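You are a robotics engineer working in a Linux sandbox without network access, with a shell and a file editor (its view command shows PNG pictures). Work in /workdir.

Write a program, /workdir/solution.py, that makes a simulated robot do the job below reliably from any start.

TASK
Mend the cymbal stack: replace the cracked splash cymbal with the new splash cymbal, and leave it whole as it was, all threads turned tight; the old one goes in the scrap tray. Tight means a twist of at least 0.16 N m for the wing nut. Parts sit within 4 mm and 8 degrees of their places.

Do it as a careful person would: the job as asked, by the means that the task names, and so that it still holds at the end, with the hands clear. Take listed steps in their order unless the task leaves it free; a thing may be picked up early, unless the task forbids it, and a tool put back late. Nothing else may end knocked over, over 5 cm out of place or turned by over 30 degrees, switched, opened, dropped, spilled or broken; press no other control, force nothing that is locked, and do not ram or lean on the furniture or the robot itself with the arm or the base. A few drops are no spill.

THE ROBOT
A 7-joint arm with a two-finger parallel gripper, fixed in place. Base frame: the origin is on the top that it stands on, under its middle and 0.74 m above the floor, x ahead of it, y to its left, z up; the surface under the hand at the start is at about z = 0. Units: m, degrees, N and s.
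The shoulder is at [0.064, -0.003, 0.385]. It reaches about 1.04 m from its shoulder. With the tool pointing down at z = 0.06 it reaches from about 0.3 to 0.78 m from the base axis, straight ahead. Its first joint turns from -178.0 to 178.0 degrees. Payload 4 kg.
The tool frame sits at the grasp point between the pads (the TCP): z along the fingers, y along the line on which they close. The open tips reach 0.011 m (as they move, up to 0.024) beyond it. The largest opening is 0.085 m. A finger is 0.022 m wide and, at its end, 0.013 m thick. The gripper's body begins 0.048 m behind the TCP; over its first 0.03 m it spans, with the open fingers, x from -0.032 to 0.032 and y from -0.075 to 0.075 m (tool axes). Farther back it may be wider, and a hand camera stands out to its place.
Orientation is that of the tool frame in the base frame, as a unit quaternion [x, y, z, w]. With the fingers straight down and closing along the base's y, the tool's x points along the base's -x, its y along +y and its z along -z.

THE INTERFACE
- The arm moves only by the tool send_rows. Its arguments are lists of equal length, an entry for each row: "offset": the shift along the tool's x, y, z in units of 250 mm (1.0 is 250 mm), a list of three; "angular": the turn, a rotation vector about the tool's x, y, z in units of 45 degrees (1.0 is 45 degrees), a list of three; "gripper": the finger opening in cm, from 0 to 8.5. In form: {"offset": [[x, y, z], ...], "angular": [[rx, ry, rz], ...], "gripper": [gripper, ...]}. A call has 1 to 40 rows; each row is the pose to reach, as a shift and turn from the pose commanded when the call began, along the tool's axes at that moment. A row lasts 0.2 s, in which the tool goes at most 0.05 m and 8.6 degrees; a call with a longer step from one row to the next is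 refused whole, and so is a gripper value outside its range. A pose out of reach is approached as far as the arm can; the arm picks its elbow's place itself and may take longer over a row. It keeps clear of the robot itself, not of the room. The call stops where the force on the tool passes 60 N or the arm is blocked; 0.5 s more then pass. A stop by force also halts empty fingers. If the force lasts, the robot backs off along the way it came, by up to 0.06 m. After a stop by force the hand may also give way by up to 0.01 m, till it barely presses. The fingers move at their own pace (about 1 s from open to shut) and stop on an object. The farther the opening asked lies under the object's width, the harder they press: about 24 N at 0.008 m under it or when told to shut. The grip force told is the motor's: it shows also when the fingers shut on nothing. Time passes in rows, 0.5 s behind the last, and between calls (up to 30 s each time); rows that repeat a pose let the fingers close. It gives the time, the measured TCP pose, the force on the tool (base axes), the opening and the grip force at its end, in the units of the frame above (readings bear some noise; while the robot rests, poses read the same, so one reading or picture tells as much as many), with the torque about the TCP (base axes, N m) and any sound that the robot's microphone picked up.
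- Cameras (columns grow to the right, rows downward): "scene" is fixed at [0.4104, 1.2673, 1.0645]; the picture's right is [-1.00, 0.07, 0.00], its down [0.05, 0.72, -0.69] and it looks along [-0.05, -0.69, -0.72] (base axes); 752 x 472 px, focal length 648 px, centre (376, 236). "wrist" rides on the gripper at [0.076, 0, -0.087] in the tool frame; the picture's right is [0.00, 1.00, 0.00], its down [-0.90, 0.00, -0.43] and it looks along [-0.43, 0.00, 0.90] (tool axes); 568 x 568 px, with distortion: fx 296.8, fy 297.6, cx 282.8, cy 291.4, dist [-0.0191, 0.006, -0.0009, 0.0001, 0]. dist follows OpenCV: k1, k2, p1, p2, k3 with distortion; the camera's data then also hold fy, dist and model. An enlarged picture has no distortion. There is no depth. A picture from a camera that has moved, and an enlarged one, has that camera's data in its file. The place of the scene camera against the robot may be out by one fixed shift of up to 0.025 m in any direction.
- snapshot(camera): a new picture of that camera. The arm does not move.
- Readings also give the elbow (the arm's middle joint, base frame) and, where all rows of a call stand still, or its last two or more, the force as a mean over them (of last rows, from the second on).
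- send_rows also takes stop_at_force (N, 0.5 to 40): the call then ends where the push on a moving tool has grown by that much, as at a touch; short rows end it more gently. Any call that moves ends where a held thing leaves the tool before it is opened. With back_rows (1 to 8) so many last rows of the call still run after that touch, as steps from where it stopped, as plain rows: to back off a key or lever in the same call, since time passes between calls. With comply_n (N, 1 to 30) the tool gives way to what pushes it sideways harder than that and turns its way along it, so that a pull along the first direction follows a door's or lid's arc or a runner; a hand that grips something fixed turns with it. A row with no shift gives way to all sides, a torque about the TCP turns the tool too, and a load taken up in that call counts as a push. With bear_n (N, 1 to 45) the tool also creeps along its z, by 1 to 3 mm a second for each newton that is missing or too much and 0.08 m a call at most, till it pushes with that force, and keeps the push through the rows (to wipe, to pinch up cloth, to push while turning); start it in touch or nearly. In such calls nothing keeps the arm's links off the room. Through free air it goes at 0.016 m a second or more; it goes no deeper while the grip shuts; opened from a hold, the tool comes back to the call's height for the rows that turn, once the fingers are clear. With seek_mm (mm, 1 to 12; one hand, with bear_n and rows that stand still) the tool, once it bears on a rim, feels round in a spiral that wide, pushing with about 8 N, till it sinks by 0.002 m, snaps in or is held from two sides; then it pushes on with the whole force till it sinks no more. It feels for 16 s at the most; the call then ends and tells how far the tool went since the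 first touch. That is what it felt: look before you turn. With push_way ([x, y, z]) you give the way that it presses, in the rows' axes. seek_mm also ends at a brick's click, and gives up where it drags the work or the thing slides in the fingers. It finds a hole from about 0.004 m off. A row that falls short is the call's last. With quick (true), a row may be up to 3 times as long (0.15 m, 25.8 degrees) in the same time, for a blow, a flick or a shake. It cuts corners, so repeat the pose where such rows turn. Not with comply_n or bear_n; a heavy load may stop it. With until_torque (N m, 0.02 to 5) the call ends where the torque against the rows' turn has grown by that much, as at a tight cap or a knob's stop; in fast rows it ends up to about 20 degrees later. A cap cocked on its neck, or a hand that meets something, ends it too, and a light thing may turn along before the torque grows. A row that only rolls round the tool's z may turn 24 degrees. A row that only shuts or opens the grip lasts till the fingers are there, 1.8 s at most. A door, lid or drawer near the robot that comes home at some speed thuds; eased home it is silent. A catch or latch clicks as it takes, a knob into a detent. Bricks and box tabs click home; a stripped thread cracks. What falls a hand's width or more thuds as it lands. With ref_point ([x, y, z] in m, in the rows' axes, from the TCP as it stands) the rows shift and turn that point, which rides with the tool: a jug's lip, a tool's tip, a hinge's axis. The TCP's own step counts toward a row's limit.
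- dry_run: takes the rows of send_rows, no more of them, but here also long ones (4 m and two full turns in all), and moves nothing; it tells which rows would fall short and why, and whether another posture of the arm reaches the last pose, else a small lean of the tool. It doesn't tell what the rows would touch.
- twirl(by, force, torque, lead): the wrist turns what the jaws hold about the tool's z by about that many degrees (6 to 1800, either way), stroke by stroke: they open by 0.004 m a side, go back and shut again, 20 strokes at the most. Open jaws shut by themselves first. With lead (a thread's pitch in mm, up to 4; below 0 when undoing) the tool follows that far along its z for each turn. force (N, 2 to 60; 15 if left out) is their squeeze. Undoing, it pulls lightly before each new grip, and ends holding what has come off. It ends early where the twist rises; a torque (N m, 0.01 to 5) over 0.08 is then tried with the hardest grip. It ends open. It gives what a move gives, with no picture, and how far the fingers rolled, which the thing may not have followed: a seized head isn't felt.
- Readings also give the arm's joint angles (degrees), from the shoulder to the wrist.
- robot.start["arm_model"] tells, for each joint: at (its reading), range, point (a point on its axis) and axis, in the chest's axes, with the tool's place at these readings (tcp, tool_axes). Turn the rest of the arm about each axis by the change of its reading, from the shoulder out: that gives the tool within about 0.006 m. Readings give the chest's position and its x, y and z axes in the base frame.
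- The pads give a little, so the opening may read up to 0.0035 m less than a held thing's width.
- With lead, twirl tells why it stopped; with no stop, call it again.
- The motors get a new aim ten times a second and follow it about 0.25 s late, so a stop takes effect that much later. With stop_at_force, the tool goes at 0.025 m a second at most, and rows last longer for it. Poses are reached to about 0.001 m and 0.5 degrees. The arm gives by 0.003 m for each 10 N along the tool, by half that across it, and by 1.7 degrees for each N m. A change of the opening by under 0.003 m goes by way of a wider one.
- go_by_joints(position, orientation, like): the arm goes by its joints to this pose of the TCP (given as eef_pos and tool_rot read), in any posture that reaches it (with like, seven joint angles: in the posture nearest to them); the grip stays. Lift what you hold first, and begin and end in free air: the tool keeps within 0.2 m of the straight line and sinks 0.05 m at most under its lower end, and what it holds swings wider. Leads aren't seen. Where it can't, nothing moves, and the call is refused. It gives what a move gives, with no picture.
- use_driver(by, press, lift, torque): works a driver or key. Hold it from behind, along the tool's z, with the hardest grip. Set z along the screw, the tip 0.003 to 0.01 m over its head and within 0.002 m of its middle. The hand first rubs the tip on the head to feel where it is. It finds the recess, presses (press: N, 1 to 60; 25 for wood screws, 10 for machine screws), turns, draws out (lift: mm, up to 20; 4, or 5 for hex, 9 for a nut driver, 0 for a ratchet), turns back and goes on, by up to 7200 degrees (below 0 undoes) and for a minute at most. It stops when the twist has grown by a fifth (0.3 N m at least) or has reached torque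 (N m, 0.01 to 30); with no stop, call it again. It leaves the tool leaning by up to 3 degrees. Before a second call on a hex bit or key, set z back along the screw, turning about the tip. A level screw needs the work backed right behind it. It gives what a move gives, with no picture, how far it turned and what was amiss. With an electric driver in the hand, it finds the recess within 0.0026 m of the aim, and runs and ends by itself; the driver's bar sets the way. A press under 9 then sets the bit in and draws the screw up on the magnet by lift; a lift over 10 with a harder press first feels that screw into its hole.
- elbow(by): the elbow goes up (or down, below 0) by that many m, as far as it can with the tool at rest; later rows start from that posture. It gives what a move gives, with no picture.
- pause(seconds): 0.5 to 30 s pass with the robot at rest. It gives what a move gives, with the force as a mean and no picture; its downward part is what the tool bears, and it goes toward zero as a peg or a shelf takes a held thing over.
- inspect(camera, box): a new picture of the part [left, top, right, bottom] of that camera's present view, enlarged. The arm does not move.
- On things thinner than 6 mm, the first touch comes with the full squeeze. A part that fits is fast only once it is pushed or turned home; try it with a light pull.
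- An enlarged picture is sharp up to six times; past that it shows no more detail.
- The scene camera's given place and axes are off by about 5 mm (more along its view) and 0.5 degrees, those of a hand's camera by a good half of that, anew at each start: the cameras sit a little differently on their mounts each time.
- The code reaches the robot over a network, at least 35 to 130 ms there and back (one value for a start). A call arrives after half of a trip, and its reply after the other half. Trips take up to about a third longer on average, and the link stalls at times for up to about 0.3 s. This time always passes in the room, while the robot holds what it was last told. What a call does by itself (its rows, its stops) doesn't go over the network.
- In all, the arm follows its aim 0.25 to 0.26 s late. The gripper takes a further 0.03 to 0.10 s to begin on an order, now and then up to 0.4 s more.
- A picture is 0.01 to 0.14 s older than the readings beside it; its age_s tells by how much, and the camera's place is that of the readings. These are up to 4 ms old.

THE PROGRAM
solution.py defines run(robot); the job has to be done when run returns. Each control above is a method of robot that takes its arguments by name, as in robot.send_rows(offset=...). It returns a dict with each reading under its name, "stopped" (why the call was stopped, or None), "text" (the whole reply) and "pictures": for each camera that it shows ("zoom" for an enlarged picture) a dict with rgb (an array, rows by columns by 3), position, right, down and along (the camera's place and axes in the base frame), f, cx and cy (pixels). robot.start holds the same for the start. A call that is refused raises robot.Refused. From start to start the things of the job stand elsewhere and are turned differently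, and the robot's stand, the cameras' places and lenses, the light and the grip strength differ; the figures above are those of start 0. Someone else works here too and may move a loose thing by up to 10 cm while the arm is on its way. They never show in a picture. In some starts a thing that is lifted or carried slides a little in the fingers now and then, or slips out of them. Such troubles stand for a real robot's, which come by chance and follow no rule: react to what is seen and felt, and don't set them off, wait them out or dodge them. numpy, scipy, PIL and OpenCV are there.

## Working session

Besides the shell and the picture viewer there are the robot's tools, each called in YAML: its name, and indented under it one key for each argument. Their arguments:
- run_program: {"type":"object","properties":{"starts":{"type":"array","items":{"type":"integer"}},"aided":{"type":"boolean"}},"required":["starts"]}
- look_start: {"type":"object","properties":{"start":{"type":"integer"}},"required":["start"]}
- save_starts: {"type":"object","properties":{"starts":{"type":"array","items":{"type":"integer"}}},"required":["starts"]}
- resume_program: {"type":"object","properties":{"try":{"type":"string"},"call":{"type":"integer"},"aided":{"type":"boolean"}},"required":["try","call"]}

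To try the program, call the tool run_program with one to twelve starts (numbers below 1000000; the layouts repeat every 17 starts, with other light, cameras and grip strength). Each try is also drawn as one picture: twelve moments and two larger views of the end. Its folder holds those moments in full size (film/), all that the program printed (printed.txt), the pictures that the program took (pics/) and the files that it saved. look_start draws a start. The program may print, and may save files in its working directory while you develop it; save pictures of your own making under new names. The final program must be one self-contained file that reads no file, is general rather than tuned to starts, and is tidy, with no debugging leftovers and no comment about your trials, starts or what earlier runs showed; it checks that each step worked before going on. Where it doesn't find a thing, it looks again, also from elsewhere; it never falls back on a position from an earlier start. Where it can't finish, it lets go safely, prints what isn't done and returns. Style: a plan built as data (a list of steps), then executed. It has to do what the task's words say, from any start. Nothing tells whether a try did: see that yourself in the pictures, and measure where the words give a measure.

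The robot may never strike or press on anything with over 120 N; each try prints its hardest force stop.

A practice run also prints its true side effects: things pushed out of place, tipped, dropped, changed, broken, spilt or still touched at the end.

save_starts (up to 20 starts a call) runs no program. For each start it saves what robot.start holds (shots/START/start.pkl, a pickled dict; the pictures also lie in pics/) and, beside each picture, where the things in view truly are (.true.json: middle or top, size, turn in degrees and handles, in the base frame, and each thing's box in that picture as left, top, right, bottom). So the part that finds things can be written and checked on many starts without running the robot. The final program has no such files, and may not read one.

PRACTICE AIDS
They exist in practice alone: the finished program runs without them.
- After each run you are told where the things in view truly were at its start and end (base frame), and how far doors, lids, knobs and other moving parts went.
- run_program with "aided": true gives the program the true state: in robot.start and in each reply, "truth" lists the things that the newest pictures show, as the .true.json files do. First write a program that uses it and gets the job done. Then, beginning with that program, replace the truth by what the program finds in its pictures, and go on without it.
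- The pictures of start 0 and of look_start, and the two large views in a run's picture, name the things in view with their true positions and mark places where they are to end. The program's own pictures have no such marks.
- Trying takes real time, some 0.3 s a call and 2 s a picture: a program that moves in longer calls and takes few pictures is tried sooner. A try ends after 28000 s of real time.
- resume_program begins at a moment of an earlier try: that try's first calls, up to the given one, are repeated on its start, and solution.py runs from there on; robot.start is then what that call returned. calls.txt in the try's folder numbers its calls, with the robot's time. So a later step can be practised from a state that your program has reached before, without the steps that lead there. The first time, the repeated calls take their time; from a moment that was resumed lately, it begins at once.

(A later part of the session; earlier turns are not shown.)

```bash
cd /workdir && sed -n 561,840p src/f_job.py; cat dev/probe.py
```

```text
        grip = station.poses[1][0]
        self.arm.move(grip + 0.036 * UP)
        if not self.arm.move(grip, step=0.004, stop_at_force=4):
            self.arm.move(*station.poses[0])
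            raise Trouble("the fingers touched the nut from above")
        self.arm.settle(grip)
        self.shut_on(NUT, BY_HUB)

    def roll(self, to, step, lead, **options):
        """Rolls the hand to an angle of its stroke, rising by lead for each turn; False where that was cut short."""
        place, start = self.arm.place, self.turned

        def row(angle):
            return at(place, max(place[2] + lead * (angle - start) / 360, NUT_SEAT + BY_HUB.over - 0.001)), facing(self.stroke_end + angle)

        angles = np.linspace(start, to, math.ceil(abs(to - start) / step) + 1)[1:]
        done = self.arm.send([(*row(angle), self.arm.opening) for angle in angles], **options)
        self.turned = to if done else (heading_of(self.arm.tool[:, 1]) - self.stroke_end + 90) % 360 - 90
        self.arm.place, self.arm.axes = row(self.turned)
        return done

    def wind(self, to, step=22.5, **options):
        """Turns the nut along its thread; a hand that is off centre swings round the rod, which tells where that is."""
        before, start = self.arm.tcp, self.turned
        done = self.roll(to, step, THREAD_PITCH, **options)
        if abs(self.turned - start) > 120:
            self.rod = self.rod + 0.5 * at((before + self.arm.tcp) / 2 - self.rod, 0.0)
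        return done

    def grip_anew(self, to):
        """Lets go of the nut, goes to the other end of the stroke and grips it again."""
        self.arm.move(self.arm.place, opening=0.062)
        self.arm.move(at(self.rod, self.arm.place[2]))
        self.roll(to, 22.5, 0.0)
        self.shut_on(NUT, BY_HUB)

    def nut_is_fast(self):
        """Tries the nut with a light pull."""
        place = self.arm.place
        self.arm.move(place, rest=3)
        rest, fast = self.arm.force[2], False
        for rise in (0.0015, 0.003, 0.0045):
            self.arm.move(place + rise * UP, rest=3)
            fast = self.arm.force[2] - rest < -2.5
            if fast:
                break
        self.arm.move(place)
        return fast

    def unscrew(self):
        self.grip_nut(range(0, 101, 20))
        self.wind(self.turned + 50, 8.0)
        strokes = round(2 * (THREAD_TOP - NUT_SEAT) / THREAD_PITCH)
        for stroke in range(2 * strokes):
            self.wind(180)
            if stroke >= strokes - 2 and not self.nut_is_fast():
                break
            self.grip_anew(0)
        else:
            raise Trouble("the nut does not come off")
        self.took(Hold(NUT, BY_HUB, np.array([0.0, 0.0, BY_HUB.over]), self.arm.tool.T))
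        self.lift(0.19)

    def twist(self, samples=4):
        """The torque about the rod, as a mean."""
        return np.mean([self.arm.read(self.robot.pause(seconds=0.5))["torque"][2] for _ in range(samples)])

    def set_nut_on(self):
        self.stroke_end, self.turned = self.arm.go(self.nut_stations(range(0, 360, 15), [180]), ignore=("stack",)).way
        self.sight_stack(self.eye.look())
        self.thread()
        self.sink(THREAD_TOP - 0.004, 0.001, 4)
        self.left("rod")

    def start_thread(self):
        if not self.holds(BY_HUB):
            self.grip_nut(range(180, 79, -20))
            if self.nut_is_fast():
                return
        for _ in range(6):
            self.wind(0, 15.0, bear_n=4)
            self.arm.place = at(self.arm.place, self.arm.tcp[2] - 0.001)
            fast = self.nut_is_fast()
            self.grip_anew(180)
            if fast:
                return
        raise Trouble("the nut does not take the thread")

    def nip_up(self):
        """Turns the nut on in small steps till it is tight; False where it turns out to be still running free."""
        for step in range(25):
            if self.turned < 1:
                self.grip_anew(180)
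            self.wind(max(self.turned - 4, 0))
            twist = self.twist()
            if twist > 1.35 * TIGHT:
                return True
            if step >= 4 and twist < 0.25 * TIGHT:
                break
        return False

    def tighten(self):
        if not self.holds(BY_HUB):
            self.grip_nut(range(180, 79, -20))
        for _ in range(22):
            if self.turned < 1:
                self.grip_anew(180)
            near = self.arm.place[2] - BY_HUB.over < NUT_SEAT + 0.002
            if not self.wind(0, 10.0 if near else 22.5, until_torque=0.1) and self.nip_up():
                return self.back_off()
        raise Trouble("the nut does not get tight")

    # Steps

    def bring(self, part, goal):
        if part is not TOP_FELT:
            self.gather_felt()
        if self.where[part] == goal:
            return
        if self.hold is None:
            if part is NUT and self.where[part] == "rod":
                self.unscrew()
            else:
                (self.take_dish if isinstance(part, Dish) else self.take_knob)(part)
        if self.hold.makeshift and goal != "table":
            self.park()
            raise Trouble(f"the {part.name} had to be set down to be taken anew")
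        {"table": self.park, "tray": self.scrap}.get(goal, self.set_nut_on if part is NUT else self.stack)()

    def bed_felt(self):
        """Sees that the top felt lies in the cup of the chime, and puts it there if it came off by itself."""
        self.gather_felt()
        if self.where[TOP_FELT] != "cup":
            self.bring(TOP_FELT, "cup")
            if not self.felt_lies_flat():
                self.doubt_felt(CHIME)
                raise Trouble("the top felt does not lie flat in the chime")

    def felt_lies_flat(self):
        place = at(self.rod, CHIME_SEAT) if self.where[CHIME] == "rod" else self.locate(CHIME).place
        return SEATED_FELT_LOOK.spot(self.look_down(place, 0.24, 0.05), place, 0.004, place[2] + SHEET).score > 0.52

    def lies_in_tray(self, view):
        sighting = OLD.look.spot(view, self.room.tray[0], 0.1, TRAY_FLOOR + SPLASH_HEIGHT - SHEET)
        return sighting.score > 0.35 and self.room.off_tray(sighting.place) < -SPLASH_RADIUS / 2

    def check_tray(self):
        if not (self.lies_in_tray(self.eye.look()) or self.lies_in_tray(self.look_down(at(self.room.tray[0], 0.0), 0.36))):
            raise Trouble("the cracked splash is not to be seen in the tray")

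    def check_stack(self):
        view = self.look_down(at(self.rod, NUT_SEAT), 0.25, 0.1)
        if STACK_LOOK.spot(view, self.rod, 0.01).score < 0.6 or NUT.look.spot(view, self.rod, 0.01, NUT_SEAT).score < 0.35:
            raise Trouble("the stack does not look whole")

    # After trouble

    def back_off(self):
        """Takes the fingers off the nut, where they hold it on the rod."""
        if self.hold is None and self.holds(BY_HUB):
            self.arm.grip(0.062)
            self.arm.shift(0.08 * UP)

    def doubt_felt(self, part):
        """After trouble with the chime, its felt may no longer lie in the cup."""
        if part is CHIME and self.where[TOP_FELT] == "cup":
            self.where[TOP_FELT], self.places[TOP_FELT] = "astray", self.places.get(CHIME, self.rod)

    def gather_felt(self):
        """Sets the top felt down on the table where it has left its place in the cup."""
        if self.where[TOP_FELT] == "astray":
            if self.where[CHIME] == "table" and self.overhang(CHIME, self.places[CHIME]) > 0:
                self.take_dish(CHIME)
            self.put_aside()
            if self.felt_lies_flat():
                self.forget(TOP_FELT)
                self.where[TOP_FELT] = "cup"
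        if self.where[TOP_FELT] in ("astray", "hand"):
            self.bring(TOP_FELT, "table")

    def recover(self):
        """Finds out where a part that left the fingers has fallen: back on the rod or the holder, into the tray or on the table."""
        part, last = self.hold.part, at(self.bore(), 0.0)
        seats = {} if part is TOP_FELT else {"rod": at(self.rod, THREAD_TOP if part is NUT else part.seat)}
        if part is NEW:
            seats["holder"] = at(self.room.things["holder"][0][0], HOLDER_SEAT)
        self.left("astray" if isinstance(part, Knob) else "table")
        self.note(part, last)
        self.doubt_felt(part)
        self.arm.shift(0.04 * UP, opening=0.062)
        for where, place in seats.items():
            if apart(place, last) < 0.25 and part.look.spot(self.look_down(place, 0.2, part.radius + 0.03), place, 0.004, place[2]).score > 0.5:
                self.forget(part)
                self.where[part] = where
                return self.note_stack() if where == "rod" else self.note(part, place)
        if part is OLD and self.lies_in_tray(self.look_down(at(self.room.tray[0], 0.0), 0.36)):
            self.forget(part)
            self.where[part] = "tray"
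        elif part is CHIME:
            self.locate(part)

    def put_aside(self):
        if self.hold is not None:
            self.park()

    def put_back(self):
        if self.hold is not None:
            self.stack()

    def withdraw(self):
        self.back_off()
        self.arm.move(at(self.arm.place, max(self.arm.place[2], 0.25)))

    def attempt(self, title, action, *arguments):
        """Runs a step, again where it fails in whatever way; False where it could not be done."""
        slipped, troubles = False, []
        while len(troubles) < 12 and all(troubles.count(trouble) < 6 for trouble in troubles):
            try:
                if slipped and self.hold is not None:
                    self.recover()
                slipped = False
                action(self, *arguments)
                return True
            except Exception as trouble:
                print(f"{title}: {trouble}")
                troubles.append(str(trouble))
                slipped = isinstance(trouble, Slipped) or (self.hold is not None and not self.holds(self.hold.grasp))
                with contextlib.suppress(Trouble, self.robot.Refused):
                    self.back_off()
        return False


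# Each step: its title, whether later steps depend on it, what to do and with what.
PLAN = [
    ("find the stack", True, Job.find_stack),
    ("find the table, the tray and the new splash", True, Job.survey),
    ("measure the stack", True, Job.measure),
    ("plan where parts can be set down", True, Job.reserve),
    ("unscrew the wing nut and set it down", True, Job.bring, NUT, "table"),
    ("take off the chime with the top felt", True, Job.bring, CHIME, "table"),
    ("take off the middle felt", True, Job.bring, FELT, "table"),
    ("put the cracked splash in the scrap tray", True, Job.bring, OLD, "tray"),
    ("see that it lies in the tray", False, Job.check_tray),
    ("put the new splash on the rod", True, Job.bring, NEW, "rod"),
    ("put the middle felt back", True, Job.bring, FELT, "rod"),
    ("put the chime back with the top felt", True, Job.bring, CHIME, "rod"),
    ("see that the top felt lies in the chime", True, Job.bed_felt),
    ("set the wing nut on the rod", True, Job.bring, NUT, "rod"),
    ("start it on its thread", True, Job.start_thread),
    ("turn the wing nut tight", True, Job.tighten),
    ("see that the stack is whole", False, Job.check_stack),
]

# What is done instead of the rest where a needed step fails.
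RETREAT = [
    ("set down what is held", Job.put_aside),
    ("put it on the rod, where there is no other room", Job.put_back),
    ("lift the hand clear", Job.withdraw),
]


def run(robot):
    job, undone = Job(robot), []
    for number, (title, needed, *step) in enumerate(PLAN):
        if job.attempt(title, *step):
            continue
        undone.append(title)
        if needed:
            undone += [later[0] for later in PLAN[number + 1:]]
            for way_out in RETREAT:
                job.attempt(*way_out)
            break
    print("Not done: " + "; ".join(undone) if undone else "Done.")


# ---- development probe ----
import pickle as _pk, json as _json, sys as _sys, time as _time, traceback as _tb
_run = run
class _Spy:
    def __init__(s, robot):
        s._r = robot; s.start = robot.start; s.Refused = robot.Refused; s.n = 0; s.f = open('trace.txt', 'w'); s.meta = []; s.t = 0; s.truth = {}; s.gos = []; s.last = robot.start; s.inject = None; s.rnd = np.random.default_rng(1)
    def __getattr__(s, name):
        fn = getattr(s._r, name)
        def call(**kw):
            fr = _sys._getframe(1); who = []; job = None
            while fr:
                if fr.f_code.co_name not in ('send', 'call', 'run', '<listcomp>', '<genexpr>', 'bring', 'travel', 'att', 'test') and fr.f_globals is globals(): who.append(fr.f_code.co_name)
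                if isinstance(fr.f_locals.get('self'), Job): job = fr.f_locals['self']
                fr = fr.f_back
            who = '>'.join(who[::-1])
            if s.inject and job is not None and job.hold is not None and s.inject(who, name, kw):
                s.inject = None; arm = job.arm; rnd = s.rnd
                way = np.array(kw['position']) - arm.place if name == 'go_by_joints' else arm.axes @ np.array(kw['offset'][-1]) * 0.25
                L = np.linalg.norm(way); step = min(0.035, L / 4) if name == 'go_by_joints' else min(L / len(kw['offset']), 0.005 if 'stop_at_force' in kw else 1)
                k = int(rnd.integers(0, max(1, min(35, int(L / max(step, 1e-4)) - 3)))); g0 = arm.opening * 100; g1 = min(8.5, arm.gap * 100 + 1.5)
                offs = [(arm.axes.T @ (way / max(L, 1e-6) * min(L, step * (i + 1))) / 0.25).tolist() for i in range(k + 4)]
                s.f.write(f'   INJECT {who} after {k} rows of {step*1e3:.0f} mm\n')
                o = s._r.send_rows(offset=offs, angular=[[0, 0, 0]] * (k + 4), gripper=[g0] * k + [g1] * 4); s.n += 1
                o = s._r.send_rows(offset=[[0, 0, 0]] * 3, angular=[[0, 0, 0]] * 3, gripper=[g1, g0, g0]); o = dict(o, stopped='the held thing left the tool')
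                name_ = name; fn_ = lambda o=o, **kw: o
            else: fn_ = fn
            try: o = fn_(**kw)
            except s.Refused as e:
                s.f.write(f'REFUSED {who} {name} {e}\n'); s.f.flush(); raise
            s.n += 1; o0 = o
            if 'time' not in o: o = dict(s.last, pictures=o.get('pictures'), truth=o.get('truth'), text='')
            s.last = o; s.t = o['time']
            R = Rotation.from_quat(o['tool_rot']).as_matrix()
            ex = [l[:110] for l in o['text'].split('\n') if l and not l.startswith(('time', 'eef_pos', 'tool_rot', 'ft_force', 'torque', 'finger_gap', 'gripper_force', 'joint angles', 'elbow', 'chest', 'joints allow', 'truth', 'mean force'))]
            F = o.get('mean force', o['ft_force'])
            line = f"{s.n} {o['time']:.0f} {who} {np.round(np.array(o['eef_pos'])*1e3,1).tolist()} h{heading_of(R[:,1]):.0f} F{np.round(F,1).tolist()} T{o['torque'][2]} g{o['finger_gap']*1e3:.1f}/{o['gripper_force']:.0f}"
            if name == 'go_by_joints': line += f" q{np.round(o['joint angles']).astype(int).tolist()} dq{np.abs(np.array(o['joint angles'])-kw['like']).max():.0f}"
            if o.get('pictures') and name in ('snapshot', 'inspect'):
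                pic = list(o['pictures'].values())[0]
                tr = o.get('truth') or []
                s.meta.append(dict(n=s.n, who=who, cam=list(o['pictures'])[0], tcp=o['eef_pos'], rot=o['tool_rot'], gap=o['finger_gap'], truth=tr, f=pic['f'], cx=pic['cx'],
                                   mount=[m.tolist() for m in job.eye.mount] if job and hasattr(job, 'eye') else None, rod=None if job is None or getattr(job, 'rod', None) is None else job.rod.tolist(),
                                   hold=None if job is None or getattr(job, 'hold', None) is None else [job.hold.part.name, job.hold.bore.tolist(), job.hold.axes.tolist(), job.hold.side]))
                _json.dump(s.meta, open('meta.json', 'w'))
                line += ' PIC' + str(len(s.meta) - 1) + ' ' + ' '.join(f"{t['name'].split()[-1 if 'spl' not in t['name'] else 0]}{np.round(np.array(t.get('centre',t.get('top')))*1e3).astype(int).tolist()}/{t.get('tilt')}" for t in tr if any(k in t['name'] for k in ('splash', 'felt', 'chime', 'nut')))
            s.f.write(line + ' ' + ' | '.join(ex) + '\n'); s.f.flush()
            return o0
        return call
def run(robot):
    spy = _Spy(robot)
    _spot = Look.spot
    def spot(self, *a, **k):
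        r = _spot(self, *a, **k); spy.f.write('   spot ' + (f'r{self.rims[0][0]*1e3:.0f}' if hasattr(self, 'rims') else f't{self.tilt:.0f}/{self.roll:.0f}') + f' {np.round(r.place*1e3,1).tolist()} {r.score:.2f} {r.heading}\n'); return r
    Look.spot = spot
    _go = Arm.go
    def go(self, *a, **k):
        room = self.planner.room
        if room.cells is not None and not hasattr(spy, 'mapped'):
            spy.mapped = 1; _pk.dump(dict(cells=room.cells[0, 0], table_margin=room.table_margin.astype('f4'), tall_distance=room.tall_distance.astype('f4'), unseen=room.unseen.astype('f4'), start={k: v for k, v in robot.start.items() if k != 'pictures'}), open('room.pkl', 'wb'))
        spy.gos.append(dict(n=spy.n, things=dict(room.things), tray=room.tray, wall=room.wall, load=self.planner.load, joints=self.joints, stations=[(x.poses, x.cost) for x in a[0]], k=k, a=a[1:])); _pk.dump(spy.gos, open('gos.pkl', 'wb'))
        t = _time.process_time(); r = _go(self, *a, **k); spy.f.write(f'   go cost {r.cost:.1f} of {len(a[0])} cpu {_time.process_time()-t:.1f}\n'); return r
    Arm.go = go
    _sh = Job.sight_hold
    def sh(self):
        b = self.hold.bore.copy(); r = _sh(self); spy.f.write(f'   sight {self.hold.part.name} ' + ('' if r else 'None') + str(np.round((self.hold.bore - b) * 1e3, 1).tolist()) + '\n'); return r
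    Job.sight_hold = sh
    _init = Trouble.__init__
    def init(self, *a): _init(self, *a); spy.f.write(f'   TROUBLE {a}\n')
    Trouble.__init__ = init
    _att = Job.attempt
    def att(self, title, *a):
        if self.hold is None and self.rod is not None and self.room.cells is not None:
            spy.states[title] = dict(n=spy.n, where={k.name: v for k, v in self.where.items()}, places={k.name: v for k, v in self.places.items()}, lanes={k.name: v for k, v in self.lanes.items()},
                                     sides={k.name: v for k, v in self.sides.items()}, rod=self.rod, things=dict(self.room.things), tray=self.room.tray, wall=self.room.wall, mount=self.eye.mount,
                                     arm=(self.arm.place, self.arm.axes, self.arm.opening))
            spy.states['grids'] = dict(cell0=self.room.cells[150, 150], table=np.packbits(self.room.table_margin > 0), tall=np.packbits(self.room.tall_distance == 0), unseen=(self.room.unseen * 25).round().astype('u1'), shape=self.room.unseen.shape)
            spy.states['start'] = {k: (v if k != 'pictures' else {'wrist': {a: b for a, b in v['wrist'].items() if a != 'rgb'}}) for k, v in spy.start.items() if k not in ('truth',)}
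            _pk.dump(spy.states, open('states.pkl', 'wb'))
        return _att(self, title, *a)
    Job.attempt = att
    spy.states = {}
    try:
        if 'STATE' in globals():
            import zlib, base64
            st, gr, start = _pk.loads(zlib.decompress(base64.b64decode(STATE)))
            start['pictures']['wrist']['rgb'] = np.zeros((568, 568, 3), 'u1'); spy.start = start
            job = Job(spy); job.arm.read(robot.start if 'eef_pos' in robot.start else spy.pause(seconds=0.5)); job.arm.read(spy.pause(seconds=0.5)); job.arm.place, job.arm.axes, job.arm.opening = st['arm']
            P = {p.name: p for p in globals().values() if isinstance(p, Part)}
            for k in ('where', 'places', 'lanes', 'sides'): getattr(job, k).update({P[a]: b for a, b in st[k].items()})
            job.rod, job.eye.mount = st['rod'], st['mount']; r = job.room; r.things, r.tray, r.wall = st['things'], st['tray'], st['wall']
            un = lambda m: np.unpackbits(m)[:gr['shape'][0] * gr['shape'][1]].reshape(gr['shape']) > 0
            r.cells = grid(gr['cell0'], 0.75, Room.CELL); r.table_margin = ndimage.distance_transform_edt(un(gr['table'])) * Room.CELL
            r.tall_distance = ndimage.distance_transform_edt(~un(gr['tall'])) * Room.CELL if un(gr['tall']).any() else np.ones(gr['shape']); r.unseen = gr['unseen'] / 25
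            r.table_top = cv2.fillConvexPoly(np.zeros(gr['shape'], np.float32), cv2.convexHull(np.argwhere(un(gr['table']))[:, ::-1].astype(np.int32)), 1.0); job.note_stack()
            test(job, spy)
        else: _run(spy)
    except Exception: print(_tb.format_exc()[-900:]); spy.f.write(_tb.format_exc())
    spy.f.close()
```

run_program:
  starts: [124,125,126,127,128,130,131,132,133,134,135,136]
  aided: true

```text
start 124: the program ran to its end; ended at 702 s after 373 calls; force stops 0; side effects: none; picture: runs/063_start124/film.png
truly, at the start (base frame, m): cymbal stand middle [0.396, 0.353, 0.075], turned -135.0 degrees; new splash cymbal middle [0.297, 0.186, 0.074], turned -153.0 degrees; cup chime middle [0.396, 0.353, 0.131], turned -135.0 degrees; cymbal felt middle [0.396, 0.353, 0.129], turned -135.0 degrees; wing nut middle [0.396, 0.353, 0.147], turned -135.0 degrees; cracked splash cymbal middle [0.396, 0.353, 0.101], turned -135.0 degrees; scrap tray top [0.63, 0.449, 0.004], turned -135.0 degrees; cymbal holder middle [0.297, 0.186, 0.046], turned -153.0 degrees; cymbal leaflet middle [0.368, -0.046, 0.133], turned -134.0 degrees
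truly, at the end (base frame, m): cymbal stand middle [0.396, 0.353, 0.075], turned -135.0 degrees; new splash cymbal middle [0.395, 0.353, 0.101], turned -121.0 degrees; cup chime middle [0.395, 0.354, 0.131], turned -136.0 degrees; cymbal felt middle [0.396, 0.353, 0.129], turned -136.0 degrees; wing nut middle [0.396, 0.353, 0.147], turned -103.0 degrees; cracked splash cymbal middle [0.65, 0.447, 0.013], turned -115.0 degrees; scrap tray top [0.63, 0.449, 0.004], turned -135.0 degrees; cymbal holder middle [0.297, 0.186, 0.046], turned -153.0 degrees; scrap tray middle [0.63, 0.449, 0.013], turned -135.0 degrees
Done.

start 125: the program ran to its end; ended at 685 s after 364 calls; force stops 0; side effects: none; picture: runs/063_start125/film.png
truly, at the start (base frame, m): cymbal stand middle [0.389, -0.36, 0.075], turned 135.0 degrees; new splash cymbal middle [0.211, -0.232, 0.074], turned 107.0 degrees; cup chime middle [0.389, -0.361, 0.131], turned 135.0 degrees; cymbal felt middle [0.389, -0.361, 0.129], turned 135.0 degrees; wing nut middle [0.389, -0.36, 0.147], turned 135.0 degrees; cracked splash cymbal middle [0.389, -0.36, 0.101], turned 135.0 degrees; scrap tray top [0.488, -0.587, 0.004], turned 135.0 degrees; cymbal holder middle [0.211, -0.232, 0.046], turned 107.0 degrees; cymbal leaflet middle [-0.009, -0.326, 0.133], turned 136.0 degrees
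truly, at the end (base frame, m): cymbal stand middle [0.389, -0.36, 0.075], turned 135.0 degrees; new splash cymbal middle [0.389, -0.36, 0.101], turned 148.0 degrees; cup chime middle [0.39, -0.36, 0.131], turned 166.0 degrees; cymbal felt middle [0.389, -0.361, 0.129], turned 166.0 degrees; wing nut middle [0.389, -0.36, 0.147], turned -63.0 degrees; cracked splash cymbal middle [0.484, -0.6, 0.013], turned 162.0 degrees; scrap tray top [0.488, -0.587, 0.004], turned 135.0 degrees; cymbal holder middle [0.211, -0.232, 0.046], turned 107.0 degrees; scrap tray middle [0.488, -0.587, 0.013], turned 135.0 degrees
Done.

start 126: the program ran to its end; ended at 702 s after 375 calls; force stops 0; side effects: none; picture: runs/063_start126/film.png
truly, at the start (base frame, m): cymbal stand middle [0.354, -0.325, 0.075], turned 135.0 degrees; new splash cymbal middle [0.181, -0.215, 0.074], turned 157.0 degrees; cup chime middle [0.354, -0.325, 0.131], turned 135.0 degrees; cymbal felt middle [0.354, -0.325, 0.129], turned 135.0 degrees; wing nut middle [0.354, -0.325, 0.147], turned 135.0 degrees; cracked splash cymbal middle [0.354, -0.325, 0.101], turned 135.0 degrees; scrap tray top [0.456, -0.58, 0.004], turned 126.0 degrees; cymbal holder middle [0.181, -0.215, 0.046], turned 157.0 degrees; cymbal leaflet middle [-0.035, -0.302, 0.133], turned 134.0 degrees
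truly, at the end (base frame, m): cymbal stand middle [0.354, -0.325, 0.075], turned 135.0 degrees; new splash cymbal middle [0.354, -0.325, 0.101], turned -167.0 degrees; cup chime middle [0.355, -0.326, 0.131], turned 145.0 degrees; cymbal felt middle [0.354, -0.326, 0.129], turned 145.0 degrees; wing nut middle [0.354, -0.325, 0.147], turned -107.0 degrees; cracked splash cymbal middle [0.449, -0.596, 0.013], turned 152.0 degrees; scrap tray top [0.456, -0.58, 0.004], turned 126.0 degrees; cymbal holder middle [0.181, -0.215, 0.046], turned 157.0 degrees; scrap tray middle [0.456, -0.58, 0.013], turned 126.0 degrees
Done.

start 127: the program ran to its end; ended at 681 s after 337 calls; force stops 0; side effects: none; picture: runs/063_start127/film.png
truly, at the start (base frame, m): cymbal stand middle [0.53, 0.02, 0.075], turned 180.0 degrees; new splash cymbal middle [0.309, 0.043, 0.074], turned -178.0 degrees; cup chime middle [0.53, 0.02, 0.131], turned -180.0 degrees; cymbal felt middle [0.53, 0.02, 0.129], turned 180.0 degrees; wing nut middle [0.53, 0.02, 0.147], turned 180.0 degrees; cracked splash cymbal middle [0.53, 0.02, 0.101], turned -180.0 degrees; scrap tray top [0.785, -0.118, 0.004], turned -176.0 degrees; cymbal holder middle [0.309, 0.043, 0.046], turned -178.0 degrees
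truly, at the end (base frame, m): cymbal stand middle [0.53, 0.02, 0.075], turned 180.0 degrees; new splash cymbal middle [0.531, 0.02, 0.101], turned -147.0 degrees; cup chime middle [0.529, 0.02, 0.131], turned -173.0 degrees; cymbal felt middle [0.529, 0.02, 0.129], turned -173.0 degrees; wing nut middle [0.53, 0.02, 0.147], turned -115.0 degrees; cracked splash cymbal middle [0.792, -0.13, 0.013], turned -158.0 degrees; scrap tray top [0.785, -0.118, 0.004], turned -176.0 degrees; cymbal holder middle [0.309, 0.043, 0.046], turned -178.0 degrees; scrap tray middle [0.785, -0.118, 0.013], turned -176.0 degrees; cymbal leaflet middle [0.298, -0.225, 0.133], turned 180.0 degrees
Done.

start 128: the program ran to its end; ended at 703 s after 343 calls; force stops 0; side effects: none; picture: runs/063_start128/film.png
truly, at the start (base frame, m): cymbal stand middle [0.361, 0.389, 0.075], turned -135.0 degrees; new splash cymbal middle [0.191, 0.284, 0.074], turned -157.0 degrees; cup chime middle [0.361, 0.389, 0.131], turned -135.0 degrees; cymbal felt middle [0.361, 0.389, 0.129], turned -135.0 degrees; wing nut middle [0.361, 0.389, 0.147], turned -135.0 degrees; cracked splash cymbal middle [0.361, 0.389, 0.101], turned -135.0 degrees; scrap tray top [0.636, 0.474, 0.004], turned -125.0 degrees; cymbal holder middle [0.191, 0.284, 0.046], turned -157.0 degrees; cymbal leaflet middle [0.359, 0.076, 0.133], turned -132.0 degrees
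truly, at the end (base frame, m): cymbal stand middle [0.361, 0.389, 0.075], turned -135.0 degrees; new splash cymbal middle [0.361, 0.389, 0.101], turned -132.0 degrees; cup chime middle [0.361, 0.39, 0.131], turned -136.0 degrees; cymbal felt middle [0.361, 0.389, 0.129], turned -136.0 degrees; wing nut middle [0.361, 0.389, 0.147], turned 19.0 degrees; cracked splash cymbal middle [0.654, 0.476, 0.013], turned -118.0 degrees; scrap tray top [0.636, 0.474, 0.004], turned -125.0 degrees; cymbal holder middle [0.191, 0.284, 0.046], turned -157.0 degrees; cymbal leaflet middle [0.359, 0.076, 0.133], turned -132.0 degrees; scrap tray middle [0.636, 0.474, 0.013], turned -125.0 degrees
measure the stack: the pictures of the stack do not agree
Done.

start 130: the program ran to its end; ended at 687 s after 334 calls; force stops 0; side effects: none; picture: runs/063_start130/film.png
truly, at the start (base frame, m): cymbal stand middle [0.318, -0.36, 0.075], turned 135.0 degrees; new splash cymbal middle [0.184, -0.219, 0.074], turned 137.0 degrees; cup chime middle [0.318, -0.361, 0.131], turned 135.0 degrees; cymbal felt middle [0.318, -0.361, 0.129], turned 135.0 degrees; wing nut middle [0.318, -0.36, 0.147], turned 135.0 degrees; cracked splash cymbal middle [0.318, -0.36, 0.101], turned 135.0 degrees; scrap tray top [0.41, -0.632, 0.004], turned 140.0 degrees; cymbal leaflet middle [-0.012, -0.347, 0.133], turned 141.0 degrees
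truly, at the end (base frame, m): cymbal stand middle [0.318, -0.36, 0.075], turned 135.0 degrees; new splash cymbal middle [0.317, -0.361, 0.101], turned 163.0 degrees; cup chime middle [0.318, -0.36, 0.131], turned 141.0 degrees; cymbal felt middle [0.318, -0.361, 0.129], turned 141.0 degrees; wing nut middle [0.318, -0.36, 0.147], turned -116.0 degrees; cracked splash cymbal middle [0.406, -0.648, 0.013], turned 155.0 degrees; scrap tray top [0.41, -0.632, 0.004], turned 140.0 degrees; cymbal holder middle [0.184, -0.219, 0.046], turned 137.0 degrees; scrap tray middle [0.41, -0.632, 0.013], turned 140.0 degrees; cymbal leaflet middle [-0.012, -0.347, 0.133], turned 141.0 degrees
Done.

start 131: the program ran to its end; ended at 676 s after 337 calls; force stops 0; side effects: none; picture: runs/063_start131/film.png
truly, at the start (base frame, m): cymbal stand middle [0.396, 0.353, 0.075], turned -135.0 degrees; new splash cymbal middle [0.255, 0.2, 0.074], turned -112.0 degrees; cymbal felt middle [0.396, 0.353, 0.115], turned -135.0 degrees; cup chime middle [0.396, 0.353, 0.131], turned -135.0 degrees; cymbal felt middle [0.396, 0.353, 0.129], turned -135.0 degrees; wing nut middle [0.396, 0.353, 0.147], turned -135.0 degrees; cracked splash cymbal middle [0.396, 0.353, 0.101], turned -135.0 degrees; scrap tray top [0.664, 0.452, 0.004], turned -128.0 degrees; cymbal holder middle [0.255, 0.2, 0.046], turned -112.0 degrees
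truly, at the end (base frame, m): cymbal stand middle [0.396, 0.353, 0.075], turned -135.0 degrees; new splash cymbal middle [0.396, 0.354, 0.101], turned -78.0 degrees; cymbal felt middle [0.397, 0.354, 0.115], turned 180.0 degrees; cup chime middle [0.396, 0.354, 0.131], turned -136.0 degrees; cymbal felt middle [0.397, 0.353, 0.129], turned -137.0 degrees; wing nut middle [0.396, 0.353, 0.147], turned -88.0 degrees; cracked splash cymbal middle [0.678, 0.447, 0.013], turned -116.0 degrees; scrap tray top [0.664, 0.452, 0.004], turned -128.0 degrees; cymbal holder middle [0.255, 0.2, 0.046], turned -112.0 degrees; scrap tray middle [0.664, 0.452, 0.013], turned -128.0 degrees
Done.

start 132: the program ran to its end; ended at 734 s after 369 calls; force stops 0; side effects: none; picture: runs/063_start132/film.png
truly, at the start (base frame, m): cymbal stand middle [0.361, 0.389, 0.075], turned -135.0 degrees; new splash cymbal middle [0.223, 0.189, 0.074], turned -136.0 degrees; cup chime middle [0.361, 0.389, 0.131], turned -135.0 degrees; cymbal felt middle [0.361, 0.389, 0.129], turned -135.0 degrees; wing nut middle [0.361, 0.389, 0.147], turned -135.0 degrees; cracked splash cymbal middle [0.361, 0.389, 0.101], turned -135.0 degrees; scrap tray top [0.631, 0.503, 0.004], turned -144.0 degrees
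truly, at the end (base frame, m): cymbal stand middle [0.361, 0.389, 0.075], turned -135.0 degrees; new splash cymbal middle [0.362, 0.389, 0.101], turned -100.0 degrees; cup chime middle [0.36, 0.389, 0.131], turned -141.0 degrees; cymbal felt middle [0.361, 0.389, 0.129], turned -141.0 degrees; wing nut middle [0.361, 0.389, 0.147], turned -96.0 degrees; cracked splash cymbal middle [0.642, 0.502, 0.013], turned -116.0 degrees; scrap tray top [0.631, 0.503, 0.004], turned -144.0 degrees; cymbal holder middle [0.223, 0.188, 0.046], turned -136.0 degrees; scrap tray middle [0.631, 0.503, 0.013], turned -144.0 degrees
set the wing nut on the rod: the fingers missed the wing nut
Done.

start 133: the program ran to its end; ended at 684 s after 366 calls; force stops 0; side effects: none; picture: runs/063_start133/film.png
truly, at the start (base frame, m): cymbal stand middle [0.325, 0.353, 0.075], turned -135.0 degrees; new splash cymbal middle [0.218, 0.183, 0.074], turned -136.0 degrees; cup chime middle [0.325, 0.353, 0.131], turned -135.0 degrees; cymbal felt middle [0.325, 0.353, 0.129], turned -135.0 degrees; wing nut middle [0.325, 0.353, 0.147], turned -135.0 degrees; cracked splash cymbal middle [0.325, 0.354, 0.101], turned -135.0 degrees; scrap tray top [0.604, 0.42, 0.004], turned -133.0 degrees; scrap tray middle [0.604, 0.42, 0.013], turned -133.0 degrees; cymbal leaflet middle [0.334, -0.004, 0.133], turned -134.0 degrees; cymbal holder middle [0.218, 0.183, 0.046], turned -136.0 degrees
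truly, at the end (base frame, m): cymbal stand middle [0.325, 0.354, 0.075], turned -135.0 degrees; new splash cymbal middle [0.325, 0.354, 0.101], turned -104.0 degrees; cup chime middle [0.324, 0.353, 0.131], turned -135.0 degrees; cymbal felt middle [0.326, 0.353, 0.129], turned -135.0 degrees; wing nut middle [0.325, 0.354, 0.147], turned -24.0 degrees; cracked splash cymbal middle [0.615, 0.415, 0.013], turned -119.0 degrees; scrap tray top [0.604, 0.42, 0.004], turned -133.0 degrees; cymbal holder middle [0.218, 0.183, 0.046], turned -136.0 degrees; cymbal leaflet middle [0.334, -0.004, 0.133], turned -134.0 degrees; scrap tray middle [0.604, 0.42, 0.013], turned -133.0 degrees
Done.

start 134: the program ran to its end; ended at 730 s after 392 calls; force stops 0; side effects: none; picture: runs/063_start134/film.png
truly, at the start (base frame, m): cymbal stand middle [0.361, 0.318, 0.075], turned -135.0 degrees; new splash cymbal middle [0.213, 0.187, 0.074], turned -115.0 degrees; cup chime middle [0.361, 0.318, 0.131], turned -135.0 degrees; cymbal felt middle [0.361, 0.318, 0.129], turned -135.0 degrees; wing nut middle [0.361, 0.318, 0.147], turned -135.0 degrees; cracked splash cymbal middle [0.361, 0.318, 0.101], turned -135.0 degrees; scrap tray top [0.622, 0.406, 0.004], turned -135.0 degrees; cymbal leaflet middle [0.373, -0.018, 0.133], turned -136.0 degrees
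truly, at the end (base frame, m): cymbal stand middle [0.36, 0.318, 0.075], turned -135.0 degrees; new splash cymbal middle [0.359, 0.319, 0.101], turned -79.0 degrees; cup chime middle [0.36, 0.319, 0.131], turned -131.0 degrees; cymbal felt middle [0.361, 0.318, 0.129], turned -131.0 degrees; wing nut middle [0.36, 0.318, 0.147], turned -59.0 degrees; cracked splash cymbal middle [0.639, 0.404, 0.013], turned -108.0 degrees; scrap tray top [0.622, 0.406, 0.004], turned -135.0 degrees; cymbal holder middle [0.213, 0.187, 0.046], turned -115.0 degrees; cymbal leaflet middle [0.373, -0.018, 0.133], turned -136.0 degrees; scrap tray middle [0.622, 0.406, 0.013], turned -135.0 degrees
Done.

start 135: the program ran to its end; ended at 641 s after 326 calls; force stops 0; side effects: none; picture: runs/063_start135/film.png
truly, at the start (base frame, m): cymbal stand middle [0.361, 0.318, 0.075], turned -135.0 degrees; new splash cymbal middle [0.245, 0.161, 0.074], turned -152.0 degrees; cup chime middle [0.361, 0.318, 0.131], turned -135.0 degrees; cymbal felt middle [0.361, 0.318, 0.129], turned -135.0 degrees; wing nut middle [0.361, 0.318, 0.147], turned -135.0 degrees; cracked splash cymbal middle [0.361, 0.318, 0.101], turned -135.0 degrees; scrap tray top [0.614, 0.414, 0.004], turned -131.0 degrees; cymbal holder middle [0.245, 0.161, 0.046], turned -152.0 degrees
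truly, at the end (base frame, m): cymbal stand middle [0.361, 0.318, 0.075], turned -135.0 degrees; new splash cymbal middle [0.36, 0.318, 0.101], turned -113.0 degrees; cup chime middle [0.361, 0.318, 0.131], turned -152.0 degrees; cymbal felt middle [0.361, 0.318, 0.129], turned -152.0 degrees; wing nut middle [0.361, 0.318, 0.147], turned -56.0 degrees; cracked splash cymbal middle [0.626, 0.403, 0.013], turned -148.0 degrees; scrap tray top [0.614, 0.414, 0.004], turned -131.0 degrees; cymbal holder middle [0.245, 0.161, 0.046], turned -152.0 degrees; scrap tray middle [0.614, 0.414, 0.013], turned -131.0 degrees
Done.

start 136: the program ran to its end; ended at 696 s after 344 calls; force stops 0; side effects: none; picture: runs/063_start136/film.png
truly, at the start (base frame, m): cymbal stand middle [0.361, 0.389, 0.075], turned -135.0 degrees; new splash cymbal middle [0.248, 0.198, 0.074], turned -150.0 degrees; cymbal felt middle [0.361, 0.389, 0.115], turned -135.0 degrees; cup chime middle [0.361, 0.389, 0.131], turned -135.0 degrees; cymbal felt middle [0.361, 0.389, 0.129], turned -135.0 degrees; wing nut middle [0.361, 0.389, 0.147], turned -135.0 degrees; cracked splash cymbal middle [0.361, 0.389, 0.101], turned -135.0 degrees; scrap tray top [0.601, 0.491, 0.004], turned -138.0 degrees; cymbal holder middle [0.248, 0.198, 0.046], turned -150.0 degrees
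truly, at the end (base frame, m): cymbal stand middle [0.361, 0.389, 0.075], turned -135.0 degrees; new splash cymbal middle [0.36, 0.388, 0.101], turned -117.0 degrees; cymbal felt middle [0.361, 0.389, 0.115], turned -166.0 degrees; cup chime middle [0.359, 0.389, 0.131], turned -137.0 degrees; cymbal felt middle [0.36, 0.389, 0.129], turned -136.0 degrees; wing nut middle [0.361, 0.389, 0.147], turned -101.0 degrees; cracked splash cymbal middle [0.613, 0.488, 0.013], turned -126.0 degrees; scrap tray top [0.601, 0.491, 0.004], turned -138.0 degrees; cymbal holder middle [0.248, 0.198, 0.046], turned -150.0 degrees; scrap tray middle [0.601, 0.491, 0.013], turned -138.0 degrees
set the wing nut on the rod: the fingers missed the wing nut
Done.
```

```bash
cd /workdir; for r in 132 136; do echo == $r; n=$(grep -n TROUBLE runs/063_start$r/trace.txt | head -1 | cut -d: -f1); sed -n "$((n-22)),$((n+14))p" runs/063_start$r/trace.txt | cut -c1-230; done; echo == 128;  n=$(grep -n TROUBLE runs/063_start128/trace.txt | head -1 | cut -d: -f1); sed -n "$((n-14)),$((n+18))p" runs/063_start128/trace.txt | cut -c1-200
```

```text
== 132
240 488 attempt>stack>thread>slips_on>sink>shift>move [305.4, 422.8, 164.9] h149 F[0.5, 0.6, -0.7] T0.04 g2.3/25 
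241 488 attempt>stack>thread>slips_on>sh>sight_hold>look [305.4, 422.8, 164.9] h149 F[0.5, 0.6, -0.7] T0.04 g2.3/25 PIC26 new[361, 389, 101]/0 felt[361, 389, 115]/0 chime[359, 390, 152]/1 felt[360, 389, 150]/1 nut[536, 288, 12]/0 
   sight chime [-0.0, 0.0, 0.2]
242 491 attempt>stack>seat>sink>shift>move [305.5, 422.2, 147.6] h149 F[-0.6, -0.5, -1.2] T0.04 g2.3/26 
243 494 attempt>stack>seat>sink>shift>move [305.5, 422.3, 142.8] h149 F[0.6, 0.5, 0.8] T-0.01 g2.3/25 stopped in row 9: the force on the tool changed by as much as was asked; the commanded pose now lies on the ro
244 497 attempt>stack>leave_rim [272.5, 442.2, 148.8] h149 F[-0.7, 0.5, 0.3] T-0.01 g22.3/0 
245 498 attempt>stack>leave_rim>move [274.9, 441.1, 190.1] h149 F[0.1, -0.1, 0.8] T-0.03 g22.3/0 
246 499 attempt>take_knob>locate>look_down>go>go [275.5, 440.6, 260.1] h150 F[0.4, 0.4, -1.0] T0.0 g22.3/0 q[92, 63, -3, 73, 55, 101, 124] dq0 
247 502 attempt>take_knob>locate>look_down>go>go [406.6, 348.4, 206.1] h122 F[0.2, 0.1, 0.0] T0.0 g22.3/0 q[60, 54, -2, 70, 28, 84, 137] dq1 
248 504 attempt>take_knob>locate>look_down>go>go [573.3, 286.2, 247.8] h89 F[0.7, -0.5, 0.1] T0.0 g22.3/0 q[28, 45, -3, 68, 2, 67, 148] dq3 
   go cost 0.2 of 60 cpu 0.1
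249 504 attempt>take_knob>locate>look_down>look [573.3, 286.2, 247.8] h89 F[0.7, -0.5, 0.1] T0.0 g22.3/0 PIC27 new[361, 389, 101]/0 felt[361, 389, 115]/0 chime[360, 389, 131]/0 felt[361, 389, 129]/0 nut[536, 288, 12]/0 cracked[642
   spot r11 [535.6, 288.7, 0.0] 0.67 66.0
250 511 attempt>take_knob>go>go [535.7, 288.8, 101.7] h-24 F[0.2, 0.7, 0.4] T0.04 g22.3/0 q[31, 53, 0, 82, 0, 44, 35] dq0 
   go cost 0.4 of 28 cpu 0.1
251 512 attempt>take_knob>move [535.7, 288.9, 101.7] h-24 F[0.2, -0.1, 0.0] T0.02 g35.9/0 
252 512 attempt>take_knob>confirm>look [535.7, 288.9, 101.7] h-24 F[0.2, -0.1, 0.0] T0.02 g35.9/0 PIC28 new[361, 389, 101]/0 felt[361, 389, 115]/0 chime[360, 389, 131]/0 felt[361, 389, 129]/0 nut[536, 288, 12]/0 cracked[642, 502, 
253 515 attempt>take_knob>move [535.8, 288.6, 57.1] h-24 F[0.3, 0.1, 0.3] T0.01 g35.9/0 
254 517 attempt>take_knob>move [535.2, 288.6, 27.2] h-24 F[-1.0, -0.4, -0.9] T-0.01 g35.9/0 
255 519 attempt>take_knob>shut_on>grip>move [535.3, 288.6, 27.2] h-24 F[-0.1, 0.0, -0.1] T0.03 g0.0/25 
256 521 attempt>take_knob>shut_on>grip>move [535.3, 288.6, 27.1] h-24 F[-0.2, 0.1, 0.2] T0.0 g61.5/0 
257 522 attempt>take_knob>shut_on>shift>move [535.7, 287.7, 76.7] h-24 F[0.5, 0.0, -0.9] T0.0 g61.9/0 
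   TROUBLE ('the fingers missed the wing nut',)
258 524 attempt>take_knob>locate>look_down>go>go [519.9, 254.5, 248.5] h-24 F[-0.3, 0.0, -0.5] T-0.02 g61.9/0 q[29, 37, 0, 83, 0, 59, 37] dq0 
   go cost 0.1 of 60 cpu 0.1
259 524 attempt>take_knob>locate>look_down>look [519.9, 254.5, 248.5] h-24 F[-0.3, 0.0, -0.5] T-0.02 g61.9/0 PIC29 new[361, 389, 101]/0 felt[361, 389, 115]/0 chime[360, 389, 131]/0 felt[361, 389, 129]/0 nut[484, 281, 12]/0 cracked
   spot r11 [527.8, 278.6, 0.0] 0.10 162.0
   spot t0/0 [483.7, 281.4, 0.0] 0.59 252.0
   spot t140/0 [491.7, 281.4, 0.0] 0.46 90.0
   spot t90/-20 [483.7, 271.0, 0.0] 0.34 354.0
   spot t90/0 [483.7, 271.0, 0.0] 0.34 354.0
   spot t90/20 [485.3, 271.0, 0.0] 0.33 0.0
260 524 attempt>take_knob>locate>make_out>look [519.9, 254.5, 248.5] h-24 F[-0.3, 0.0, -0.5] T-0.02 g61.9/0 PIC30 new[361, 389, 101]/0 felt[361, 389, 115]/0 chime[360, 389, 131]/0 felt[361, 389, 129]/0 nut[484, 281, 12]/0 cracked[
   spot t0/0 [484.3, 282.0, 0.0] 0.61 72.0
   spot t140/0 [473.1, 279.6, 0.0] 0.48 282.0
   spot t90/-20 [483.5, 270.8, 0.0] 0.34 354.0
   spot t90/0 [485.1, 270.8, 0.0] 0.33 0.0
== 136
218 460 attempt>stack>thread>slips_on>sink>shift>move [307.3, 426.6, 165.3] h143 F[0.1, -0.5, -0.6] T0.0 g2.4/26 
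219 460 attempt>stack>thread>slips_on>sh>sight_hold>look [307.3, 426.6, 165.3] h143 F[0.1, -0.5, -0.6] T0.0 g2.4/26 PIC26 new[360, 388, 101]/0 felt[361, 389, 115]/0 chime[359, 389, 153]/1 felt[360, 389, 151]/1 nut[511, 289, 12]/0 
   sight chime [0.1, 0.0, -0.2]
220 463 attempt>stack>seat>sink>shift>move [307.3, 426.9, 150.0] h142 F[-1.0, 0.6, 1.7] T-0.03 g2.4/27 
221 466 attempt>stack>seat>sink>shift>move [307.7, 426.4, 143.0] h142 F[1.0, -0.4, 0.1] T-0.01 g2.4/27 stopped in row 9: the force on the tool changed by as much as was asked; the commanded pose now lies on the ro
222 469 attempt>stack>leave_rim [276.9, 449.0, 149.2] h143 F[-1.2, 0.0, -1.1] T0.03 g22.0/0 
223 470 attempt>stack>leave_rim>move [280.1, 449.6, 192.2] h143 F[-0.3, 0.3, 0.2] T0.0 g22.0/0 
224 471 attempt>take_knob>locate>look_down>go>go [279.9, 449.5, 260.3] h143 F[0.6, -0.1, 0.2] T-0.03 g22.0/0 q[91, 67, -2, 63, 53, 107, 128] dq0 
225 473 attempt>take_knob>locate>look_down>go>go [408.7, 351.9, 210.7] h117 F[0.8, 0.0, 0.2] T-0.03 g22.0/0 q[59, 55, -3, 68, 28, 86, 134] dq2 
226 475 attempt>take_knob>locate>look_down>go>go [547.9, 285.4, 251.8] h83 F[0.1, 0.6, 0.0] T0.01 g22.0/0 q[29, 42, -3, 73, 2, 65, 141] dq3 
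   go cost 0.2 of 60 cpu 0.1
227 475 attempt>take_knob>locate>look_down>look [547.9, 285.4, 251.8] h83 F[0.1, 0.6, 0.0] T0.01 g22.0/0 PIC27 new[360, 388, 101]/0 felt[361, 389, 115]/0 chime[359, 389, 131]/0 felt[360, 389, 129]/0 nut[511, 289, 12]/0 cracked[613
   spot r11 [510.5, 288.8, 0.0] 0.63 72.0
228 482 attempt>take_knob>go>go [510.2, 288.6, 101.9] h-18 F[-0.5, -0.2, 0.3] T0.02 g22.0/0 q[33, 51, 1, 87, -1, 42, 41] dq1 
   go cost 0.7 of 28 cpu 0.1
229 483 attempt>take_knob>move [510.2, 288.7, 102.0] h-18 F[-0.1, -0.2, 0.1] T-0.03 g35.8/0 
230 483 attempt>take_knob>confirm>look [510.2, 288.7, 102.0] h-18 F[-0.1, -0.2, 0.1] T-0.03 g35.8/0 PIC28 new[360, 388, 101]/0 felt[361, 389, 115]/0 chime[359, 389, 131]/0 felt[360, 389, 129]/0 nut[511, 289, 12]/0 cracked[613, 488
231 486 attempt>take_knob>move [511.2, 288.6, 57.0] h-18 F[0.4, -0.2, -0.3] T0.0 g35.8/0 
232 488 attempt>take_knob>move [511.0, 288.9, 26.7] h-18 F[1.2, 0.5, -0.4] T0.02 g35.8/0 
233 490 attempt>take_knob>shut_on>grip>move [510.9, 288.8, 26.7] h-18 F[0.1, 0.2, -0.0] T0.01 g0.1/25 
234 491 attempt>take_knob>shut_on>grip>move [510.9, 288.9, 26.6] h-18 F[-0.1, -0.1, -0.3] T0.02 g61.7/0 
235 492 attempt>take_knob>shut_on>shift>move [510.9, 288.7, 76.5] h-18 F[-1.0, 0.0, -0.8] T-0.01 g61.7/0 
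   TROUBLE ('the fingers missed the wing nut',)
236 494 attempt>take_knob>locate>look_down>go>go [500.0, 253.9, 251.6] h-18 F[0.2, 0.4, 0.4] T0.0 g62.0/0 q[30, 35, -1, 87, 0, 58, 42] dq1 
   go cost 0.1 of 60 cpu 0.1
237 494 attempt>take_knob>locate>look_down>look [500.0, 253.9, 251.6] h-18 F[0.2, 0.4, 0.4] T0.0 g62.0/0 PIC29 new[360, 388, 101]/0 felt[361, 389, 115]/0 chime[359, 389, 131]/0 felt[360, 389, 129]/0 nut[560, 329, 12]/0 cracked[613
   spot r11 [516.8, 292.4, 0.0] 0.03 66.0
   spot t0/0 [560.3, 329.1, 0.0] 0.58 252.0
   spot t140/0 [562.7, 320.3, 0.0] 0.44 6.0
   spot t90/-20 [595.5, 374.7, 0.0] 0.29 180.0
   spot t90/0 [595.5, 375.5, 0.0] 0.31 180.0
   spot t90/20 [595.5, 376.3, 0.0] 0.29 180.0
238 494 attempt>take_knob>locate>make_out>look [500.0, 253.9, 251.6] h-18 F[0.2, 0.4, 0.4] T0.0 g62.0/0 PIC30 new[360, 388, 101]/0 felt[361, 389, 115]/0 chime[359, 389, 131]/0 felt[360, 389, 129]/0 nut[560, 329, 12]/0 cracked[613,
   spot t0/0 [560.9, 329.7, 0.0] 0.59 252.0
   spot t140/0 [570.5, 329.7, 0.0] 0.42 90.0
   spot t90/-20 [552.9, 337.7, 0.0] 0.30 234.0
   spot t90/0 [552.9, 337.7, 0.0] 0.30 234.0
== 128
7 20 attempt>measure>go>go [326.4, 422.3, 270.5] h-132 F[-0.1, -1.0, 1.1] T-0.05 g85.2/0 q[58, 33, 1, 88, 0, 60, -99] dq1 
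   go cost 1.5 of 6 cpu 0.1
8 21 attempt>measure>move [326.3, 422.3, 270.8] h-132 F[-0.1, 0.0, -0.2] T0.0 g85.2/0 
9 21 attempt>measure>look [326.3, 422.3, 270.8] h-132 F[-0.1, 0.0, -0.2] T0.0 g85.2/0 PIC3 new[191, 284, 74]/0 chime[361, 389, 131]/0 felt[361, 389, 129]/0 nut[361, 389, 147]/0 cracked[361, 389, 101]/
10 24 attempt>measure>move [289.3, 388.5, 230.9] h-42 F[-0.2, 0.1, 0.5] T0.02 g85.2/0 
11 24 attempt>measure>look [289.3, 388.5, 230.9] h-42 F[-0.2, 0.1, 0.5] T0.02 g85.2/0 PIC4 new[191, 284, 74]/0 chime[361, 389, 131]/0 felt[361, 389, 129]/0 nut[361, 389, 147]/0 cracked[361, 389, 101]/
12 28 attempt>measure>move [422.8, 396.7, 230.1] h48 F[0.1, 0.2, 0.2] T0.03 g85.2/0 
13 28 attempt>measure>look [422.8, 396.7, 230.1] h48 F[0.1, 0.2, 0.2] T0.03 g85.2/0 PIC5 new[191, 284, 74]/0 chime[361, 389, 131]/0 felt[361, 389, 129]/0 nut[361, 389, 147]/0 cracked[361, 389, 101]/0 
14 30 attempt>measure>move [365.1, 389.4, 207.3] h48 F[0.1, -0.2, 0.2] T0.01 g85.2/0 
15 30 attempt>measure>look [365.1, 389.4, 207.3] h48 F[0.1, -0.2, 0.2] T0.01 g85.2/0 PIC6 new[191, 284, 74]/0 chime[361, 389, 131]/0 felt[361, 389, 129]/0 nut[361, 389, 147]/0 cracked[361, 389, 101]/0
   spot r54 [364.1, 389.6, 0.0] 0.62 0.0
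   spot r54 [354.1, 409.6, 0.0] 0.39 0.0
   spot r54 [356.1, 393.6, 0.0] 0.45 0.0
   spot r54 [356.1, 395.6, 0.0] 0.38 0.0
   TROUBLE ('the pictures of the stack do not agree',)
16 32 attempt>measure>go>go [369.2, 357.3, 271.0] h18 F[-0.2, -0.1, 0.1] T0.0 g85.2/0 q[23, 36, -41, 92, 26, 62, 36] dq1 
   go cost 2.0 of 6 cpu 0.1
17 33 attempt>measure>move [368.4, 357.6, 270.6] h18 F[0.0, 0.0, -0.1] T0.03 g85.2/0 
18 33 attempt>measure>look [368.4, 357.6, 270.6] h18 F[0.0, 0.0, -0.1] T0.03 g85.2/0 PIC7 new[191, 284, 74]/0 chime[361, 389, 131]/0 felt[361, 389, 129]/0 nut[361, 389, 147]/0 cracked[361, 389, 101]/0
19 37 attempt>measure>move [294.4, 422.7, 231.3] h-72 F[0.4, -0.4, -0.6] T0.01 g85.2/0 
20 37 attempt>measure>look [294.4, 422.7, 231.3] h-72 F[0.4, -0.4, -0.6] T0.01 g85.2/0 PIC8 new[191, 284, 74]/0 chime[361, 389, 131]/0 felt[361, 389, 129]/0 nut[361, 389, 147]/0 cracked[361, 389, 101]
21 40 attempt>measure>move [298.0, 429.9, 231.7] h-162 F[-0.3, 0.3, -0.3] T0.01 g85.2/0 
22 40 attempt>measure>look [298.0, 429.9, 231.7] h-162 F[-0.3, 0.3, -0.3] T0.01 g85.2/0 PIC9 new[191, 284, 74]/0 chime[361, 389, 131]/0 felt[361, 389, 129]/0 nut[361, 389, 147]/0 cracked[361, 389, 101
23 42 attempt>measure>move [353.8, 405.3, 204.7] h-162 F[0.4, 0.8, -0.6] T0.01 g85.2/0 
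24 42 attempt>measure>look [353.8, 405.3, 204.7] h-162 F[0.4, 0.8, -0.6] T0.01 g85.2/0 PIC10 new[191, 284, 74]/0 chime[361, 389, 131]/0 felt[361, 389, 129]/0 nut[361, 389, 147]/0 cracked[361, 389, 101
   spot r54 [366.1, 393.6, 0.0] 0.69 0.0
   spot r54 [364.1, 383.6, 0.0] 0.46 0.0
   spot r54 [356.1, 385.6, 0.0] 0.47 0.0
   spot r54 [356.1, 385.6, 0.0] 0.52 0.0
25 69 attempt>unscrew>grip_nut>look_down>go>go [336.9, 427.4, 282.1] h-150 F[0.5, 0.6, 0.4] T0.01 g85.2/0 q[58, 33, 2, 84, -1, 63, -116] dq2 
   go cost 0.0 of 60 cpu 0.1
26 69 attempt>unscrew>grip_nut>look_down>look [336.9, 427.4, 282.1] h-150 F[0.5, 0.6, 0.4] T0.01 g85.2/0 PIC11 new[191, 284, 74]/0 chime[361, 389, 131]/0 felt[361, 389, 129]/0 nut[361, 389, 147]/0 cra
   spot r54 [360.8, 389.1, 121.0] 0.94 0.0
```

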